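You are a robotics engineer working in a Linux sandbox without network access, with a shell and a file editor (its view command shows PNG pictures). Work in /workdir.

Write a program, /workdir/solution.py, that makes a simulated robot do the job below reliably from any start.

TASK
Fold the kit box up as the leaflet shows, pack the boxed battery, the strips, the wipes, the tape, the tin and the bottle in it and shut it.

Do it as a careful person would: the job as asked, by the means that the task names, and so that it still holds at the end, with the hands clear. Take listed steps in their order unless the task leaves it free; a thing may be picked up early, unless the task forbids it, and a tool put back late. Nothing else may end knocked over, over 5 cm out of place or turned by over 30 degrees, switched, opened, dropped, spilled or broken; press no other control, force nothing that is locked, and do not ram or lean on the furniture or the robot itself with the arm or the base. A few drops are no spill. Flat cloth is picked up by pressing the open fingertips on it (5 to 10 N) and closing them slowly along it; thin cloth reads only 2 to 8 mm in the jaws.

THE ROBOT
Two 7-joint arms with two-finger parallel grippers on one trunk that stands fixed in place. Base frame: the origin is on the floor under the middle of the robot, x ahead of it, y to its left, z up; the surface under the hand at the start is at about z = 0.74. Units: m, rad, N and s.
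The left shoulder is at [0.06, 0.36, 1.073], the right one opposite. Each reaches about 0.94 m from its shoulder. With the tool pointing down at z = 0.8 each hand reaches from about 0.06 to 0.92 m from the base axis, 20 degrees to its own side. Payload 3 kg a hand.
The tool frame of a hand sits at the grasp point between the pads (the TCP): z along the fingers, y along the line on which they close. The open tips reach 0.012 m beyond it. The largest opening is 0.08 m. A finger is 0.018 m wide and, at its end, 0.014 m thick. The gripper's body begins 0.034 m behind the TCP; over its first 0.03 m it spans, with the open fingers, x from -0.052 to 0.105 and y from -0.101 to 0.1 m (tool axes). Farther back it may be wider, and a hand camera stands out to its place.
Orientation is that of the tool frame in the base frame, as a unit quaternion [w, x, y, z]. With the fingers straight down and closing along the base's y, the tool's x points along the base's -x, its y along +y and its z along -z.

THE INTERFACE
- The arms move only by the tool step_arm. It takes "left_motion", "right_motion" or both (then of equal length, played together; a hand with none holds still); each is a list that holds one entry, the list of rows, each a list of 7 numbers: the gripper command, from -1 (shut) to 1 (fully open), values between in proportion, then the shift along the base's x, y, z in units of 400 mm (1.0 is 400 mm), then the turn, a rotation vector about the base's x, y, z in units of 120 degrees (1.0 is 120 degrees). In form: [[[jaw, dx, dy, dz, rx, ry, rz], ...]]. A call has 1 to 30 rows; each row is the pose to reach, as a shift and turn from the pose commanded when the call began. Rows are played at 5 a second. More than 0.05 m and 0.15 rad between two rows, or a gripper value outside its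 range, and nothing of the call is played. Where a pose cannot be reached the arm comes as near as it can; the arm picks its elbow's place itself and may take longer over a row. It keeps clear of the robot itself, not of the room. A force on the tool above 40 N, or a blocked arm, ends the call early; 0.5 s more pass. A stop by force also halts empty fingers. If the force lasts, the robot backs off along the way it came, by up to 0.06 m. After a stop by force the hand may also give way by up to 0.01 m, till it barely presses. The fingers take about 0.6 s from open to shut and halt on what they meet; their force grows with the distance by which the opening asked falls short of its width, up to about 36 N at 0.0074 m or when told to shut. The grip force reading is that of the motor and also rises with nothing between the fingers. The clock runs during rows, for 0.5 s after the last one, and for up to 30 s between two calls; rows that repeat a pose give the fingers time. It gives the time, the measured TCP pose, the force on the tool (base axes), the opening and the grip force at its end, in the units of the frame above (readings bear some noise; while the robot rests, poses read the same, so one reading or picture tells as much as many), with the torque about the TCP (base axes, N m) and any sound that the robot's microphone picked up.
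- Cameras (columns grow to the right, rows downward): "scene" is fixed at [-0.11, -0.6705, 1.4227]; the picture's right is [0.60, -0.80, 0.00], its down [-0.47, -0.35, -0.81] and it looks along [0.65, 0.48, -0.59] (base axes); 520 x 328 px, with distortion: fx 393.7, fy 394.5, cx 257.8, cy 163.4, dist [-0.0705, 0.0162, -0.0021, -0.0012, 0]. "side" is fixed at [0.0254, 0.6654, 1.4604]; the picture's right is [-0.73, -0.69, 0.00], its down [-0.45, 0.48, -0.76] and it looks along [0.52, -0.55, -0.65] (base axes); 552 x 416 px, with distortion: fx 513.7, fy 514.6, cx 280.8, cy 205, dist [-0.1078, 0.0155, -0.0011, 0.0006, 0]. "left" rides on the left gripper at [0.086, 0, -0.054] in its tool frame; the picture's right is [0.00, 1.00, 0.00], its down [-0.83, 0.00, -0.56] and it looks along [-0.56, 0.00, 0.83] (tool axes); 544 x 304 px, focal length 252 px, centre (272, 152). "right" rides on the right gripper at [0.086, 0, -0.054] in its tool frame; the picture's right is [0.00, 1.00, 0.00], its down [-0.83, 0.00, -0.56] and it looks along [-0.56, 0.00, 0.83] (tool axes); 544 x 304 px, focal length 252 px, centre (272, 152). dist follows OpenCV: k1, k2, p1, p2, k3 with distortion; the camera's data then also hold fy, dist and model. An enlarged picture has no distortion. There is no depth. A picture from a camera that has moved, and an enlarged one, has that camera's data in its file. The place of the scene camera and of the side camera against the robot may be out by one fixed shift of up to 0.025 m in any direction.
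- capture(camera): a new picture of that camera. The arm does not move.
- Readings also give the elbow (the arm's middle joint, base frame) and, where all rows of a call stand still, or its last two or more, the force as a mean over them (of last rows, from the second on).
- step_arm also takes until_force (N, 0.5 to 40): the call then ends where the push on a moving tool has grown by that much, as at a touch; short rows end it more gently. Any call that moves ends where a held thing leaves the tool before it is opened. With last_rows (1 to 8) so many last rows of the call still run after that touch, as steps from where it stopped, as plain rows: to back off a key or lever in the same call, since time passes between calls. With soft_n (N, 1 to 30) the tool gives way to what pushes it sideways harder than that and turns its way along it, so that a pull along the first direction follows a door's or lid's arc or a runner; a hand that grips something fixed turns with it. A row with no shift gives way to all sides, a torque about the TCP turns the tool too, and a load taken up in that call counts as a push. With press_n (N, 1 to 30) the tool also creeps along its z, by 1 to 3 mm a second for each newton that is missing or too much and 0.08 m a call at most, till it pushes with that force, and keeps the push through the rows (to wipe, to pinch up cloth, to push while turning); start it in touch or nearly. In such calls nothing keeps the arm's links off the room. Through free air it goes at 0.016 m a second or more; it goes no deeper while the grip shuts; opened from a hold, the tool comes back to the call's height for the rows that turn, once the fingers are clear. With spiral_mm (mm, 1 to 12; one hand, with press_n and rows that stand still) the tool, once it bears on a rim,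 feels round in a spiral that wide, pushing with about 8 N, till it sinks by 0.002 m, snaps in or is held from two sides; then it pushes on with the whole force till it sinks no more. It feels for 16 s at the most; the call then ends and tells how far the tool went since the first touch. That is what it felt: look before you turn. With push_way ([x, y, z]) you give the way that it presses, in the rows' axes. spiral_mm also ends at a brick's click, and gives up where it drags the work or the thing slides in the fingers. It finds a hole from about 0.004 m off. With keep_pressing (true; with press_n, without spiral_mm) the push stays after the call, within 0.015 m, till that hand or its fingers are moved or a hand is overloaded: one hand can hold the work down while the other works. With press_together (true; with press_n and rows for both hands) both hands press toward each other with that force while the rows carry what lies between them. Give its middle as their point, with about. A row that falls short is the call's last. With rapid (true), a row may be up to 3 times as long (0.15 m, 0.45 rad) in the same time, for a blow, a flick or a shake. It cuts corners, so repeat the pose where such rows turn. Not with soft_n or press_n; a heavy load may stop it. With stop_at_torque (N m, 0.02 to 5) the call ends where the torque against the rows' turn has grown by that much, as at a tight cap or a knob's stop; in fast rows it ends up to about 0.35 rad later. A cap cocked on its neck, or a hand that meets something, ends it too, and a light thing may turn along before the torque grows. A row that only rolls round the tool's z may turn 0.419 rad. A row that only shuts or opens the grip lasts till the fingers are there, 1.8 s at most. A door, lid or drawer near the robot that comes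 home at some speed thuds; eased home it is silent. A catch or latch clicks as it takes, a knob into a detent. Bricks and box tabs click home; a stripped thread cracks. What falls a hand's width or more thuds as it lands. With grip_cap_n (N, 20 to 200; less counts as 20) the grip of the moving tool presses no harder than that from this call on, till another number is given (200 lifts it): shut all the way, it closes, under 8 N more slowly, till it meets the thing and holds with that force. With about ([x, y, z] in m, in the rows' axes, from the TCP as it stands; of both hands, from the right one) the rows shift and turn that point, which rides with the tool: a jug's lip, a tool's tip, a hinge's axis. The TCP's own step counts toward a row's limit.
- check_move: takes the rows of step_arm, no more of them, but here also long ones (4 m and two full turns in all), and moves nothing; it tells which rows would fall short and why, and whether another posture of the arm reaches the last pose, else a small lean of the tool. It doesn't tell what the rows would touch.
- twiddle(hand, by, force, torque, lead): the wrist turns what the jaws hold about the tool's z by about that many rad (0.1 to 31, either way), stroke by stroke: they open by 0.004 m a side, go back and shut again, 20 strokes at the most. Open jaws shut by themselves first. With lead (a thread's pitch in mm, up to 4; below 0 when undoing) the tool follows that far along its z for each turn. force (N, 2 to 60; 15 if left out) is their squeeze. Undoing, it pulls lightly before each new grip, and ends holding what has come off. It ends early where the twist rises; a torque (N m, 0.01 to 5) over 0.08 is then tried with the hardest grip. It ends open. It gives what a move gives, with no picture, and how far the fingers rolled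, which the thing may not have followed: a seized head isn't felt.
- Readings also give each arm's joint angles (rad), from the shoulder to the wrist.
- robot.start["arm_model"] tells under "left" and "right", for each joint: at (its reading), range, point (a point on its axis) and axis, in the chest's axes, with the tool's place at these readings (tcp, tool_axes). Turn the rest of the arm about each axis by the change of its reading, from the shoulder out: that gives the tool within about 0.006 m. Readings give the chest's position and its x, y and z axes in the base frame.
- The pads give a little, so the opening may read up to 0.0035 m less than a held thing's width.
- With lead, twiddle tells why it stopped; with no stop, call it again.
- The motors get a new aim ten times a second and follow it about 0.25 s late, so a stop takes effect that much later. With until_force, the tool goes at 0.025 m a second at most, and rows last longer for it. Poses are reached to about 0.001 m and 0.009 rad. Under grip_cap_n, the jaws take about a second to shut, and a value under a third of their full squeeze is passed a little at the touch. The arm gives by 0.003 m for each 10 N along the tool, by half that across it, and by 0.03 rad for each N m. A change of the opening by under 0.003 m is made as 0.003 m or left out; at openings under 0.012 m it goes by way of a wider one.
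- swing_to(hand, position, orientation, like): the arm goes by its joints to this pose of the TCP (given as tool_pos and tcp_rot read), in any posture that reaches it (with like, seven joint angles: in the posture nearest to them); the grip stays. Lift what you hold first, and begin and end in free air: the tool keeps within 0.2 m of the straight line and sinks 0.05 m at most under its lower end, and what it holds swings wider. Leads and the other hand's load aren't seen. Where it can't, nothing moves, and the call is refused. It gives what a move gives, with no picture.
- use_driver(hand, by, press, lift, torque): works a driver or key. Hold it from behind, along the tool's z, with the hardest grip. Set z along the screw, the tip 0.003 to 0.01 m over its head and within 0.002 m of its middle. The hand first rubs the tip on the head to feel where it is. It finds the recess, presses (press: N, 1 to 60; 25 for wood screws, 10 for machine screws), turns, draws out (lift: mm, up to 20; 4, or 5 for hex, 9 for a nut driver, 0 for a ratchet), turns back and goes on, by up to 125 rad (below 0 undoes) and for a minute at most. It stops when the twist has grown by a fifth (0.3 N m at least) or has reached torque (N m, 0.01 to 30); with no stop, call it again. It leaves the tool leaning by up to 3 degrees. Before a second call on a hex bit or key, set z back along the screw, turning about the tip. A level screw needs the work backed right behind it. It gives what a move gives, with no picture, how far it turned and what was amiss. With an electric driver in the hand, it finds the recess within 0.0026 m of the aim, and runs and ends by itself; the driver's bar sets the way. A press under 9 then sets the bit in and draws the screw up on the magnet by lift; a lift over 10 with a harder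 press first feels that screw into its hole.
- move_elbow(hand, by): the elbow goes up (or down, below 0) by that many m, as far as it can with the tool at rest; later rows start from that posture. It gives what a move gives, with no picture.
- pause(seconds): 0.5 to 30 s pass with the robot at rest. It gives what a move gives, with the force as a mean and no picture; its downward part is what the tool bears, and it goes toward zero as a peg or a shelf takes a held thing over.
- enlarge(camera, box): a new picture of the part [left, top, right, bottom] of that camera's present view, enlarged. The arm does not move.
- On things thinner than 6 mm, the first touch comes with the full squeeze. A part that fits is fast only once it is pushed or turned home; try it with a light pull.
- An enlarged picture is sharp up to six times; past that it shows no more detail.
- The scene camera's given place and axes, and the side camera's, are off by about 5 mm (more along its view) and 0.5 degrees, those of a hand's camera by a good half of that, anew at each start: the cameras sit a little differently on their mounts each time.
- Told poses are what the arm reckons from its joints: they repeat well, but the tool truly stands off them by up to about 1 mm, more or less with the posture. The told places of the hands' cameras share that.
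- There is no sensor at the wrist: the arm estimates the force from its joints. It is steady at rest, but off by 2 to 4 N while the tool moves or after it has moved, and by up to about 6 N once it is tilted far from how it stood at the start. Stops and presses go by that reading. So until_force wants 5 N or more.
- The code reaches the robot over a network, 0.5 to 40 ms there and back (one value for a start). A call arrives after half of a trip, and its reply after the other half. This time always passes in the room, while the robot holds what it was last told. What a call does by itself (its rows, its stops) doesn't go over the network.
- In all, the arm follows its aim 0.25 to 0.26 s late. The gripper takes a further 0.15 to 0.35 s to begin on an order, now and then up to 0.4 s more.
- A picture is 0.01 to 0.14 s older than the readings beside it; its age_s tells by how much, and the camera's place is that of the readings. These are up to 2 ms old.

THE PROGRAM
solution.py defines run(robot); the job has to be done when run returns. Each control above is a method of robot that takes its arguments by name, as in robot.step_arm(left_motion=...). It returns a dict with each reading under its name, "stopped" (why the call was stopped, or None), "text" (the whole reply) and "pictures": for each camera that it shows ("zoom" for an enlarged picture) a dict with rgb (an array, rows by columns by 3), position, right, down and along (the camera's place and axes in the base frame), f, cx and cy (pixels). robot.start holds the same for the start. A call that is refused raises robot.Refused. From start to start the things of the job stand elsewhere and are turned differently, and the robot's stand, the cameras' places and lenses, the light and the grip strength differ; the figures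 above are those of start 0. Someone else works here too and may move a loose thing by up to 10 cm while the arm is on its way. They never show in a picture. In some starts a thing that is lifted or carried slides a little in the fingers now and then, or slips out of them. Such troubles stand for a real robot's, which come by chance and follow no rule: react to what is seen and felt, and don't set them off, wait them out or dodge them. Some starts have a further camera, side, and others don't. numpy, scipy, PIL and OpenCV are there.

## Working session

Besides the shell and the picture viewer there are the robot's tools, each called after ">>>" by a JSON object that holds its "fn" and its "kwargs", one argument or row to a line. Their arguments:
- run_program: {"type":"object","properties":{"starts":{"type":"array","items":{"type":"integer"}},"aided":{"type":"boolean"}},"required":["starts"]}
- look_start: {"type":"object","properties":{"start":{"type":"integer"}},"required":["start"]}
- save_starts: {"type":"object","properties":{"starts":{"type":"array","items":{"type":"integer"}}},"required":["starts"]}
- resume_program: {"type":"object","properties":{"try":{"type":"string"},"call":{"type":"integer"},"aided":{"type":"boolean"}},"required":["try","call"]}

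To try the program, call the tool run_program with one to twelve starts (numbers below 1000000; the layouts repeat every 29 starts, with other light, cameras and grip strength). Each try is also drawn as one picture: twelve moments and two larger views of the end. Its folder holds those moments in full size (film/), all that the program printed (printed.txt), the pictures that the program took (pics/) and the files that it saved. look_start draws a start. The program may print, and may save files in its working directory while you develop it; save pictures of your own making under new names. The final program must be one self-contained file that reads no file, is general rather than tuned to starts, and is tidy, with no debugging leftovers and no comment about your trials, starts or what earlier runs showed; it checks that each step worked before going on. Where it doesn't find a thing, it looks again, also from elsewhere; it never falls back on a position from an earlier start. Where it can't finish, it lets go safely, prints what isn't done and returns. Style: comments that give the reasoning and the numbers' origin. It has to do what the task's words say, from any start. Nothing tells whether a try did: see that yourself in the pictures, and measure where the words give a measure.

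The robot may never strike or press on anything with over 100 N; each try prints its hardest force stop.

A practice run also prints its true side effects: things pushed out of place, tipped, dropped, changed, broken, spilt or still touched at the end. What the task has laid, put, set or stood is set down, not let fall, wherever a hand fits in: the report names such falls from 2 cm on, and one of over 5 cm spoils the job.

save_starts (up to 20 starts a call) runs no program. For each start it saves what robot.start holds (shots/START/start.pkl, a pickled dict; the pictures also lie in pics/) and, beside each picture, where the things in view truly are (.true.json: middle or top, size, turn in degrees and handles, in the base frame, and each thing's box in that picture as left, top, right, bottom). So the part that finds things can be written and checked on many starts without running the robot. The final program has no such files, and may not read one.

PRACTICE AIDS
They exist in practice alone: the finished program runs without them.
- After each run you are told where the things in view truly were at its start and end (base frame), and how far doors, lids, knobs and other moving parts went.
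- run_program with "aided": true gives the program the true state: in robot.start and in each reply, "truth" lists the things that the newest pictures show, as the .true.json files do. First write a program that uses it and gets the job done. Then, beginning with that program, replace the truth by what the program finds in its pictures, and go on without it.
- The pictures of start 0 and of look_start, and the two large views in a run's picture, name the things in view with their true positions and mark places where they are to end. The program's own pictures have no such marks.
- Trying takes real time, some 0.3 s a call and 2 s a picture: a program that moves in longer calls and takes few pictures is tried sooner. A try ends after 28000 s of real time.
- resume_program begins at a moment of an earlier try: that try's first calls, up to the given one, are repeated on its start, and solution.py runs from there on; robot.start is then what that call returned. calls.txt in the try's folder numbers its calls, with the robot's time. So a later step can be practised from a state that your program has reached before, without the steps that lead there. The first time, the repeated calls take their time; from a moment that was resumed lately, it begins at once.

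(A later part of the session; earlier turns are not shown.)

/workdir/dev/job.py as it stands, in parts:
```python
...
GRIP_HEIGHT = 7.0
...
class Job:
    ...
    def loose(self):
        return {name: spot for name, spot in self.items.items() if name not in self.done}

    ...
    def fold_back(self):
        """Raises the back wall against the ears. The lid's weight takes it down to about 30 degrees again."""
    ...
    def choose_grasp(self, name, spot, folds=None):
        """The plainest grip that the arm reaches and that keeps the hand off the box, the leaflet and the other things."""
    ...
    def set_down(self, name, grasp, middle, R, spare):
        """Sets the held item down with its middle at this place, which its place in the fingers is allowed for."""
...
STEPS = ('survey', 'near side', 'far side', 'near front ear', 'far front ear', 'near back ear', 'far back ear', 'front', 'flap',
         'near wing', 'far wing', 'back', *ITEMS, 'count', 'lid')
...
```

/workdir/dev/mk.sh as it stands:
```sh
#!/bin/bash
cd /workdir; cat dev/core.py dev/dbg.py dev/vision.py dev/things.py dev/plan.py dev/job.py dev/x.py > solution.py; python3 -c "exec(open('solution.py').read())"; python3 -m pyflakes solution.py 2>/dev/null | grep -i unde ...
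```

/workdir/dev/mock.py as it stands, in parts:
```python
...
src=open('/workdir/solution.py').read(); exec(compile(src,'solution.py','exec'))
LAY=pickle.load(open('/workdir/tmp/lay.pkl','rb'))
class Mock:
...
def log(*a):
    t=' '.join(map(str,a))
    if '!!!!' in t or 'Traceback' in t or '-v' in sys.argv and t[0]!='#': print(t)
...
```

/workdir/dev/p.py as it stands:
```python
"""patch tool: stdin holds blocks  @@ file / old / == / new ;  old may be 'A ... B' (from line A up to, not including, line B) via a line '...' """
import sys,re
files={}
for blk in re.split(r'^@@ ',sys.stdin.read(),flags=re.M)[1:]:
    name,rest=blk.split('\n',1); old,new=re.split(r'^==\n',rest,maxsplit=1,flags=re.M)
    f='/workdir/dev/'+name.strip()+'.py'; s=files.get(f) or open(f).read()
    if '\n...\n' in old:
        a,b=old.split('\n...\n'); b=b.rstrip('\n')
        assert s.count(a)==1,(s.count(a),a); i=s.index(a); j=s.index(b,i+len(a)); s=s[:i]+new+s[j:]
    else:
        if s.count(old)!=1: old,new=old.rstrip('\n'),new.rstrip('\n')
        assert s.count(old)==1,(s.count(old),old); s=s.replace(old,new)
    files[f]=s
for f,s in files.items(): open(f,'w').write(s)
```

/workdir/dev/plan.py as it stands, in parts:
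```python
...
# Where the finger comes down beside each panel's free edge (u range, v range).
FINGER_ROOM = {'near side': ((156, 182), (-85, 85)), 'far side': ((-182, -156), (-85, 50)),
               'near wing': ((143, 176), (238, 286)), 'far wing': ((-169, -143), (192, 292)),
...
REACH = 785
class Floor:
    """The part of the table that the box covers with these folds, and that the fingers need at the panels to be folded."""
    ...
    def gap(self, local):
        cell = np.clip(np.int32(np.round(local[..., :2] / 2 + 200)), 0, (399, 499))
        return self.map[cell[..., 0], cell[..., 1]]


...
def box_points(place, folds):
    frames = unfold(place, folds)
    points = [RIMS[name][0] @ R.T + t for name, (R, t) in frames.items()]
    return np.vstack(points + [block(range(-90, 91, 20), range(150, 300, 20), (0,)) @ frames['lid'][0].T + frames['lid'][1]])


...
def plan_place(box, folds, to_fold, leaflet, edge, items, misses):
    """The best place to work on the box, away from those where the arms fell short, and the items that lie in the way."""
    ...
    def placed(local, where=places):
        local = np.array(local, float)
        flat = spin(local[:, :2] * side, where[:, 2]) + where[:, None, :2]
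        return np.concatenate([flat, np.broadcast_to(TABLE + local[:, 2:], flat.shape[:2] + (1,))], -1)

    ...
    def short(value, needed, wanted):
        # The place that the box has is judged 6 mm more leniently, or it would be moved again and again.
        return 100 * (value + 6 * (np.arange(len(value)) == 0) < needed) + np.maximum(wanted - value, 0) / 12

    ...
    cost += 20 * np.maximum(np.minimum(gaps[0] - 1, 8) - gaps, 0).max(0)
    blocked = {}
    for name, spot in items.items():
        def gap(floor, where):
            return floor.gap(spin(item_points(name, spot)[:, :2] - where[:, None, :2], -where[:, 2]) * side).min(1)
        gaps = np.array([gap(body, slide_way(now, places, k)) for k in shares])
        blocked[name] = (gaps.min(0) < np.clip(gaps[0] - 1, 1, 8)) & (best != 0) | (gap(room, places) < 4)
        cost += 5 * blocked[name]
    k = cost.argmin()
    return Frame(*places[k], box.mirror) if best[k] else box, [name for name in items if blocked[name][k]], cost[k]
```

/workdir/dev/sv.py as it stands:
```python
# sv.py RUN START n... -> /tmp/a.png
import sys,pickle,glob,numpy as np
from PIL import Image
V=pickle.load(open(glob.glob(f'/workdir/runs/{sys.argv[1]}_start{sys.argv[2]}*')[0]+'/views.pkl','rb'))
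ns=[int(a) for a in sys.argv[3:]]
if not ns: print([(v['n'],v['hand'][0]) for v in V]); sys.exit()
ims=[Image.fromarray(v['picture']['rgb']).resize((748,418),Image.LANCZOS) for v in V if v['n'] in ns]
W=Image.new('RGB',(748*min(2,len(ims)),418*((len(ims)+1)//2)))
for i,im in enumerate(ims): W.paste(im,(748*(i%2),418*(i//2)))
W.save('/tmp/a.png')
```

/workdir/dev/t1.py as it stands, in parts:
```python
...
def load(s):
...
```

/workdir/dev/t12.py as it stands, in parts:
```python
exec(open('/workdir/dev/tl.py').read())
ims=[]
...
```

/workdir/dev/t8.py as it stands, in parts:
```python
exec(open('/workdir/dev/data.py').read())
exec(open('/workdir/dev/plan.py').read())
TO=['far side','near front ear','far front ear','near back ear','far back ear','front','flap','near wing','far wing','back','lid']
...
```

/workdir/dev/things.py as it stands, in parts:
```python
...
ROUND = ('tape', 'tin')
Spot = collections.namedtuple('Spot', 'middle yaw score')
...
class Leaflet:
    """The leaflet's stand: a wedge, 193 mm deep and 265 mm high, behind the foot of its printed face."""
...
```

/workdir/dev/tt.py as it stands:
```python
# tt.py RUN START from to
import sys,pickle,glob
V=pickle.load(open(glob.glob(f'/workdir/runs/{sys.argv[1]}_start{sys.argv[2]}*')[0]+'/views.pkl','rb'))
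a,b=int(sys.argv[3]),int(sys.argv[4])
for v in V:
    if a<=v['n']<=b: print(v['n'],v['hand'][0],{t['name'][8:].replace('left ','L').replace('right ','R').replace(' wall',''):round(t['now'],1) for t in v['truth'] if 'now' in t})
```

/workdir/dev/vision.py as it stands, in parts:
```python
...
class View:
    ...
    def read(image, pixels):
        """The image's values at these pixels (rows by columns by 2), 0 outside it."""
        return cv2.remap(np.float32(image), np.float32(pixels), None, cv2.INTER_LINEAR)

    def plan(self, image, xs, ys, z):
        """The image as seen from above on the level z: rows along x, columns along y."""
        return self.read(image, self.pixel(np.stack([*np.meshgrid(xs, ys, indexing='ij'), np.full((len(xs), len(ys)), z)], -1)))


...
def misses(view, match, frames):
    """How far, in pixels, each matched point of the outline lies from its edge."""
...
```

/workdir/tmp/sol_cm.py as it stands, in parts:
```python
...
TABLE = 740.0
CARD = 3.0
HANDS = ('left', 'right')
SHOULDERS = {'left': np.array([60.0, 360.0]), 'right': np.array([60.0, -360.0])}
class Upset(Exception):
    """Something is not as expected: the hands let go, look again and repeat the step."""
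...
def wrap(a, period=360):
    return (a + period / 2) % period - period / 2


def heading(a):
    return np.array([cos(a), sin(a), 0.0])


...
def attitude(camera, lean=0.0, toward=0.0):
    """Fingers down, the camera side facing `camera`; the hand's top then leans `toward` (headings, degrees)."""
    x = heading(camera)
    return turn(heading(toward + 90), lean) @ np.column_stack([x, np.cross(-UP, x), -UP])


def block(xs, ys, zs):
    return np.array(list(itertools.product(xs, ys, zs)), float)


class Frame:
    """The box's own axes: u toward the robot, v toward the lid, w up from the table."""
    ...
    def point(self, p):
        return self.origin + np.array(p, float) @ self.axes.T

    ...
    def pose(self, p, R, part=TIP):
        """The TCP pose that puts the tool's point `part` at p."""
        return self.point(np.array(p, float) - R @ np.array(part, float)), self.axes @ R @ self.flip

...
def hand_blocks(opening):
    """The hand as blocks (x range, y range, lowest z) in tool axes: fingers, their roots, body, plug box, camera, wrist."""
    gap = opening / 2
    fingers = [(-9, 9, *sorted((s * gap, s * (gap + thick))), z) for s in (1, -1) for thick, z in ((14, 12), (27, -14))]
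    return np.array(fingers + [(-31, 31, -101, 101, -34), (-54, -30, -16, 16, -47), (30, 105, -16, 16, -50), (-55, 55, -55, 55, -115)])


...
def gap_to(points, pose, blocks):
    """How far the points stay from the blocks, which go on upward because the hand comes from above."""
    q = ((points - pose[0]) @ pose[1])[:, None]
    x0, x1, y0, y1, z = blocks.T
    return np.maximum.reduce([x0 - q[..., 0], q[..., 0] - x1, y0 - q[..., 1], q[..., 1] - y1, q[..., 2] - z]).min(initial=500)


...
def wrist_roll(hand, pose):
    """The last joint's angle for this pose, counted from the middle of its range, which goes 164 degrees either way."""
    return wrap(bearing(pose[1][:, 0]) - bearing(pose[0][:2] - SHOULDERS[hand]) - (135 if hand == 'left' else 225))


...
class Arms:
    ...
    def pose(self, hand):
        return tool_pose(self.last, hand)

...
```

View /tmp/a.png

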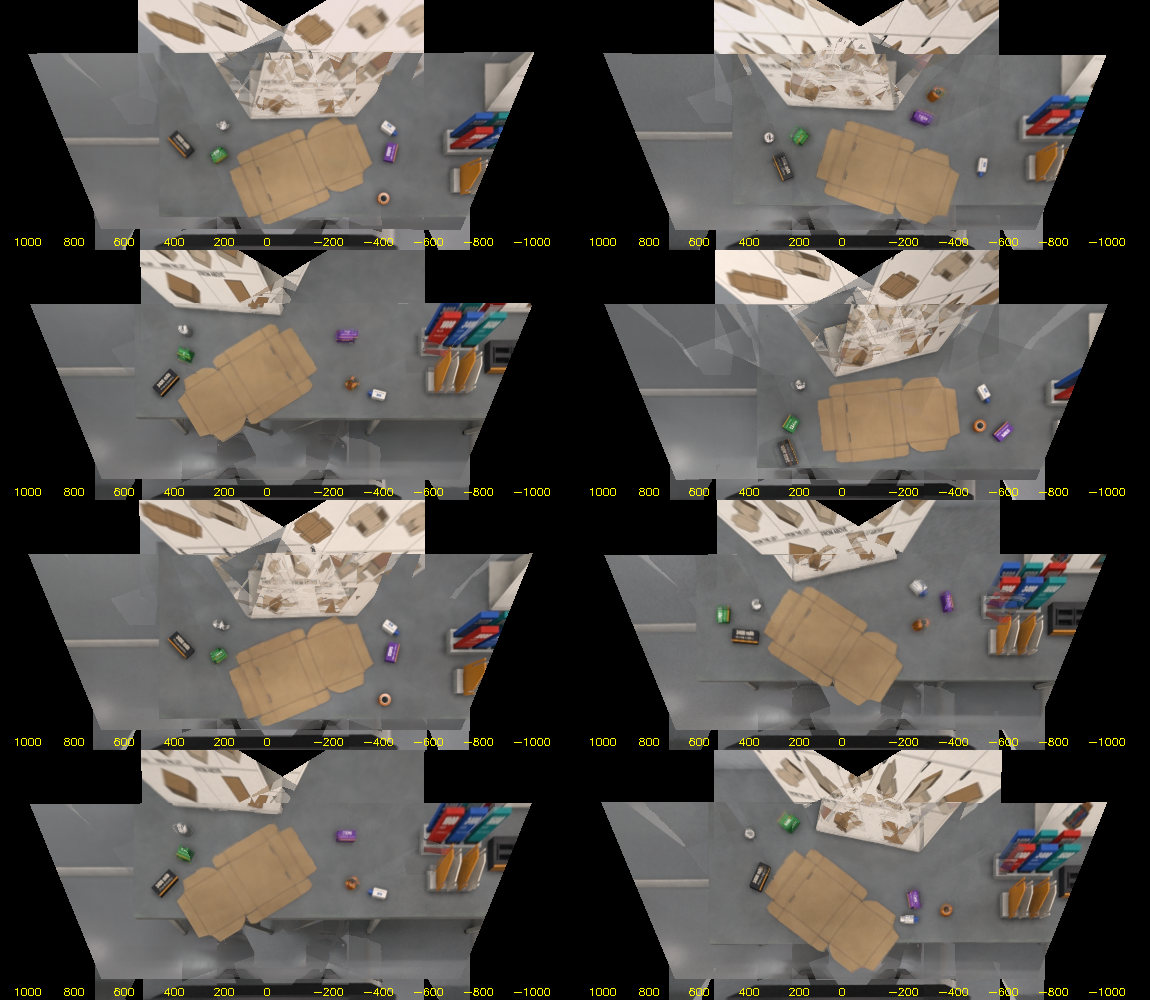

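```bash
cd /workdir && cat > dev/t13.py <<'E'
exec(open('/workdir/dev/tl.py').read())
LAY=pickle.load(open('/workdir/tmp/lay.pkl','rb'))
src=open('/workdir/dev/plan.py').read().replace("    k = cost.argmin()\n","    k = cost.argmin(); global DBG; DBG=places,cost,blocked\n"); exec(src)
for s in map(int,sys.argv[1:]):
    o,yaw,c,a,edge,items=LAY[s]; f=c-heading(a)[:2]*96.5
    L=Leaflet(f-heading(a+90)[:2]*224,f+heading(a+90)[:2]*224,740); box=Frame(*o[:2],yaw,abs(wrap(yaw))<90); box=Frame(*box.point([-5,0,0])[:2],yaw,box.mirror)
    items={n:Spot(*x) for n,x in items.items()}
    ys=[x.middle[1] for x in items.values()]+list(box.point([(0,-190,0),(0,300,0)])[:,1])
    g,b,c=plan_place(box,{'near side':84},STEPS[2:],L,edge,(min(ys)-10,max(ys)+10),items,[])
    P,C,B=DBG; o=f'{s:2d} ({box.origin[0]:.0f},{box.origin[1]:.0f},{yaw:.0f}) '; got=[]
    for k in np.argsort(C):
        if all(np.linalg.norm(P[k,:2]-q)>60 for q in got):
            got.append(P[k,:2]); o+=f"| {P[k].round().astype(int).tolist()} {C[k]:.0f} {''.join(n[:2] for n in B if B[n][k])} "
        if len(got)>3: break
    print(o)
E
python3 dev/p.py <<'E'
@@ plan
leaflet, edge, items, misses):
==
leaflet, edge, span, items, misses):
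@@ plan
    for hand in HANDS:
        wrists
==
    ends = placed([(0, -195, 0), (0, 340, 0)])[..., 1]
    cost += short(np.minimum(ends - span[0], span[1] - ends).min(1), -60, -20)
    for hand in HANDS:
        wrists
@@ job
self.edge, self.loose(), self.misses)
==
self.edge, self.span, self.loose(), self.misses)
E
python3 dev/t13.py $(seq 0 28)
```

```text
 0 (451,-30,-158) | [452, 96, 183] 8 wi | [460, 36, 183] 11 wi | [412, 144, 174] 15 wi | [460, -108, 186] 57 stta 
 1 (551,25,169) | [532, 48, 174] 2  | [540, 108, 180] 6 ti | [516, -12, 183] 9 st | [500, 156, 180] 13 bati 
 2 (484,-79,162) | [476, -24, 189] 9 st | [484, 84, 180] 10 bawi | [452, 144, 180] 13 bawi | [444, 36, 186] 16 bawi 
 3 (606,127,147) | [548, 108, 180] 2  | [556, 48, 180] 9 ta | [548, -12, 180] 14 ta | [556, 168, 180] 14 ba 
 4 (659,54,32) | [596, -60, 0] 15 ta | [604, -120, 0] 18 ta | [532, -72, 0] 107  | [508, -12, -3] 110  
 5 (496,-50,163) | [476, -24, 186] 6  | [460, 108, 183] 11 bawi | [444, 36, 186] 11 ba | [420, 156, 174] 19 bawi 
 6 (389,59,-173) | [428, 108, 174] 8  | [420, 168, 177] 13 ba | [468, 60, 177] 110  | [484, 132, 174] 117 bati 
 7 (639,-63,12) | [564, -72, -3] 4  | [548, -132, 0] 9 bo | [548, -12, 0] 12 ba | [612, -120, 3] 19 bo 
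 8 (554,61,160) | [508, 48, 180] 0  | [524, 108, 180] 1  | [468, 132, 180] 6 ti | [532, 168, 177] 7  
 9 (562,-45,175) | [508, 12, 183] 1  | [484, 72, 183] 5 wi | [468, -36, 189] 7  | [532, -48, 183] 9  
10 (476,-75,-174) | [428, 96, 177] 24 bawiti | [436, -12, 192] 43 wi | [460, -108, 186] 47  | [492, -48, 189] 111  
11 (488,124,178) | [488, 124, 178] -3  | [468, 60, 177] 5  | [476, 0, 189] 9 ta | [468, -60, 189] 50 tabo 
12 (512,81,155) | [460, 132, 177] 1  | [468, 72, 177] 5  | [460, 12, 186] 6  | [444, -48, 192] 74 st 
13 (544,27,-157) | [540, 96, 180] 0  | [516, 36, 180] 5 ta | [580, 48, 183] 7  | [500, 144, 180] 13 bawi 
14 (495,-37,-156) | [524, 0, 183] 3  | [516, 60, 180] 5 ti | [532, 120, 180] 11 bati | [516, -60, 189] 16 ta 
15 (505,-27,166) | [468, -24, 189] 6  | [468, 96, 183] 12 witi | [460, 36, 183] 15 witi | [460, 156, 177] 17 bawiti 
16 (598,12,180) | [556, 84, 180] 3  | [548, 24, 180] 6  | [548, 144, 180] 16 bawi | [612, 108, 177] 18 wi 
17 (576,-19,-154) | [508, 36, 183] 1  | [516, -24, 183] 5  | [516, 96, 180] 5 wi | [572, 0, 186] 8  
18 (454,15,174) | [468, 48, 183] 4  | [460, 120, 180] 16 bawiti | [420, 168, 177] 24 bawiti | [428, 0, 192] 39  
19 (556,87,-167) | [508, 48, 180] 0  | [476, 108, 180] 1  | [540, 108, 174] 2  | [484, -12, 189] 7 st 
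20 (528,18,-171) | [528, 18, 189] -1  | [556, 72, 177] 4  | [516, 120, 180] 16 bawiti | [524, -48, 183] 23 sttabo 
21 (625,-3,-161) | [564, 120, 189] 6  | [548, 60, 180] 9 bo | [564, 0, 183] 13 bo | [500, 108, 180] 111 bo 
22 (554,127,142) | [524, 132, 174] 7 bo | [516, 48, 180] 10 stbo | [572, 84, 174] 15 stbo | [508, -12, 183] 20 sttabo 
23 (490,21,159) | [476, 24, 186] 4  | [476, 108, 177] 6 ba | [484, 168, 177] 13 bawi | [468, -36, 186] 13 ta 
24 (545,-55,178) | [516, 48, 180] 5 wi | [540, 108, 180] 6 wi | [516, -36, 183] 8  | [580, 60, 174] 12 wi 
25 (517,6,-175) | [484, 0, 189] 3  | [492, 72, 180] 5 ti | [468, 132, 180] 11 bati | [476, -60, 189] 19 stbo 
26 (507,-76,-176) | [516, 36, 183] 0  | [476, -12, 189] 3  | [476, 84, 183] 5 ba | [484, 144, 177] 7 ba 
27 (458,16,-156) | [460, 24, 186] 5  | [460, 120, 180] 11 witi | [468, -36, 186] 13 ta | [420, 168, 177] 18 witi 
28 (556,-64,169) | [548, 12, 180] 12 ba | [548, 96, 180] 12 bawi | [604, 72, 183] 20 bawi | [556, 156, 180] 22 bawiti 
```

```bash
cd /workdir && python3 dev/p.py <<'E'
@@ job
        places = block(np.arange(self.edge[0] + 60, 760, 15)
...
        floor = Floor(
==
        hand = self.choose_grasp(name, spot).hand
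        places = block(np.arange(self.edge[0] + 60, 820, 15), np.arange(self.span[1] + 15, self.span[0] - 15, -15), (TABLE + height / 2,))
        places = places[(np.linalg.norm(places[:, :2] - SHOULDERS[hand], axis=1) < REACH) & (self.leaflet.gap(places) > 40)]
@@ job
        room = np.min(room, 0) - length / 2
...
        log('aside'
==
        costs = np.linalg.norm(places - spot.middle, axis=1) / 100 + 2 * np.maximum(length / 2 - np.min(room, 0), 0)
        best, raised = (55, None, None), {**self.folds, 'back': max(33, self.folds.get('back', 0))}
        for k in np.argsort(costs)[:250]:
            for yaw in ((0,) if name in ROUND else (0, 90)) * bool(costs[k] < best[0] - 0.5):
                cost = costs[k] + self.choose_grasp(name, Spot(places[k], yaw, 1), raised).cost
                best = (cost, k, yaw) if cost < best[0] else best
        _, k, yaw = best
        if k is None:
            self.misses.append(goal.origin)
            raise Upset(f'there is no room to put the {name} aside')
@@ job
        self.set_down(name, grasp, middle, min(poses, key=lambda pose: abs(wrist_roll(grasp.hand, pose)))[1], 5)
==
        # Of the two ways round, the hand takes the one that its wrist has room for and that keeps its camera off the lid.
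        lid = box_points(self.box, self.folds)
        self.set_down(name, grasp, middle, min(poses, key=lambda pose: abs(wrist_roll(grasp.hand, pose))
                                               + 100 * (gap_to(lid, pose, hand_blocks(0)[4:]) < 3))[1], 5)
@@ job
        poses = [self.box.pose([u, v, 0], attitude(camera)) for camera in {along, -along}]
==
        poses = [self.box.pose([u, v, CARD + GRIP_HEIGHT], attitude(camera)) for camera in {along, -along}]
E
dev/mk.sh; python3 dev/mock.py 10 -v | grep -v heard | cut -c1-170 | grep 'aside\|grasp\|!!!\|done'
```

```text
01:56:21
aside battery [670.  273.  748.5] 0 3.319431427217619
grasp battery [339. 248. 748.] 20 cost 0.2 left -160 70.0 True
aside wipes [685. 183. 749.] 90 3.1232677893571132
grasp wipes [453. 233. 749.] 148 cost 0.3 left 148 68.0 True
aside tin [760. 198. 749.] 0 1.925
grasp tin [605. 198. 749.] 109 cost 0.1 left -165 62.0 True
grasp battery [670. 273. 748.] -180 cost 0.0 left -180 70.0 True
grasp strips [ 426. -597.  748.] 134 cost 0.4 right 134 62.0 True
grasp wipes [685. 183. 749.] 90 cost 1.8 left 90 68.0 True
grasp tape [ 448. -504.  750.] -108 cost 0.0 right 180 66.0 True
grasp tin [760. 198. 749.] 135 cost 0.4 left 135 62.0 True
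grasp bottle [ 571. -525.  749.] -150 cost 0.2 right -150 52.0 True
10 done 20 of 20 t=808 calls 383 cpu 9
```

```bash
cd /workdir && python3 dev/p.py <<'E'
@@ job
+ 100 * (gap_to(lid
==
+ 140 * (gap_to(lid
E
dev/mk.sh; python3 dev/mock.py 4 22
```

```text
01:56:42
4 done 20 of 20 t=748 calls 352 cpu 7
22 done 20 of 20 t=794 calls 377 cpu 7
```

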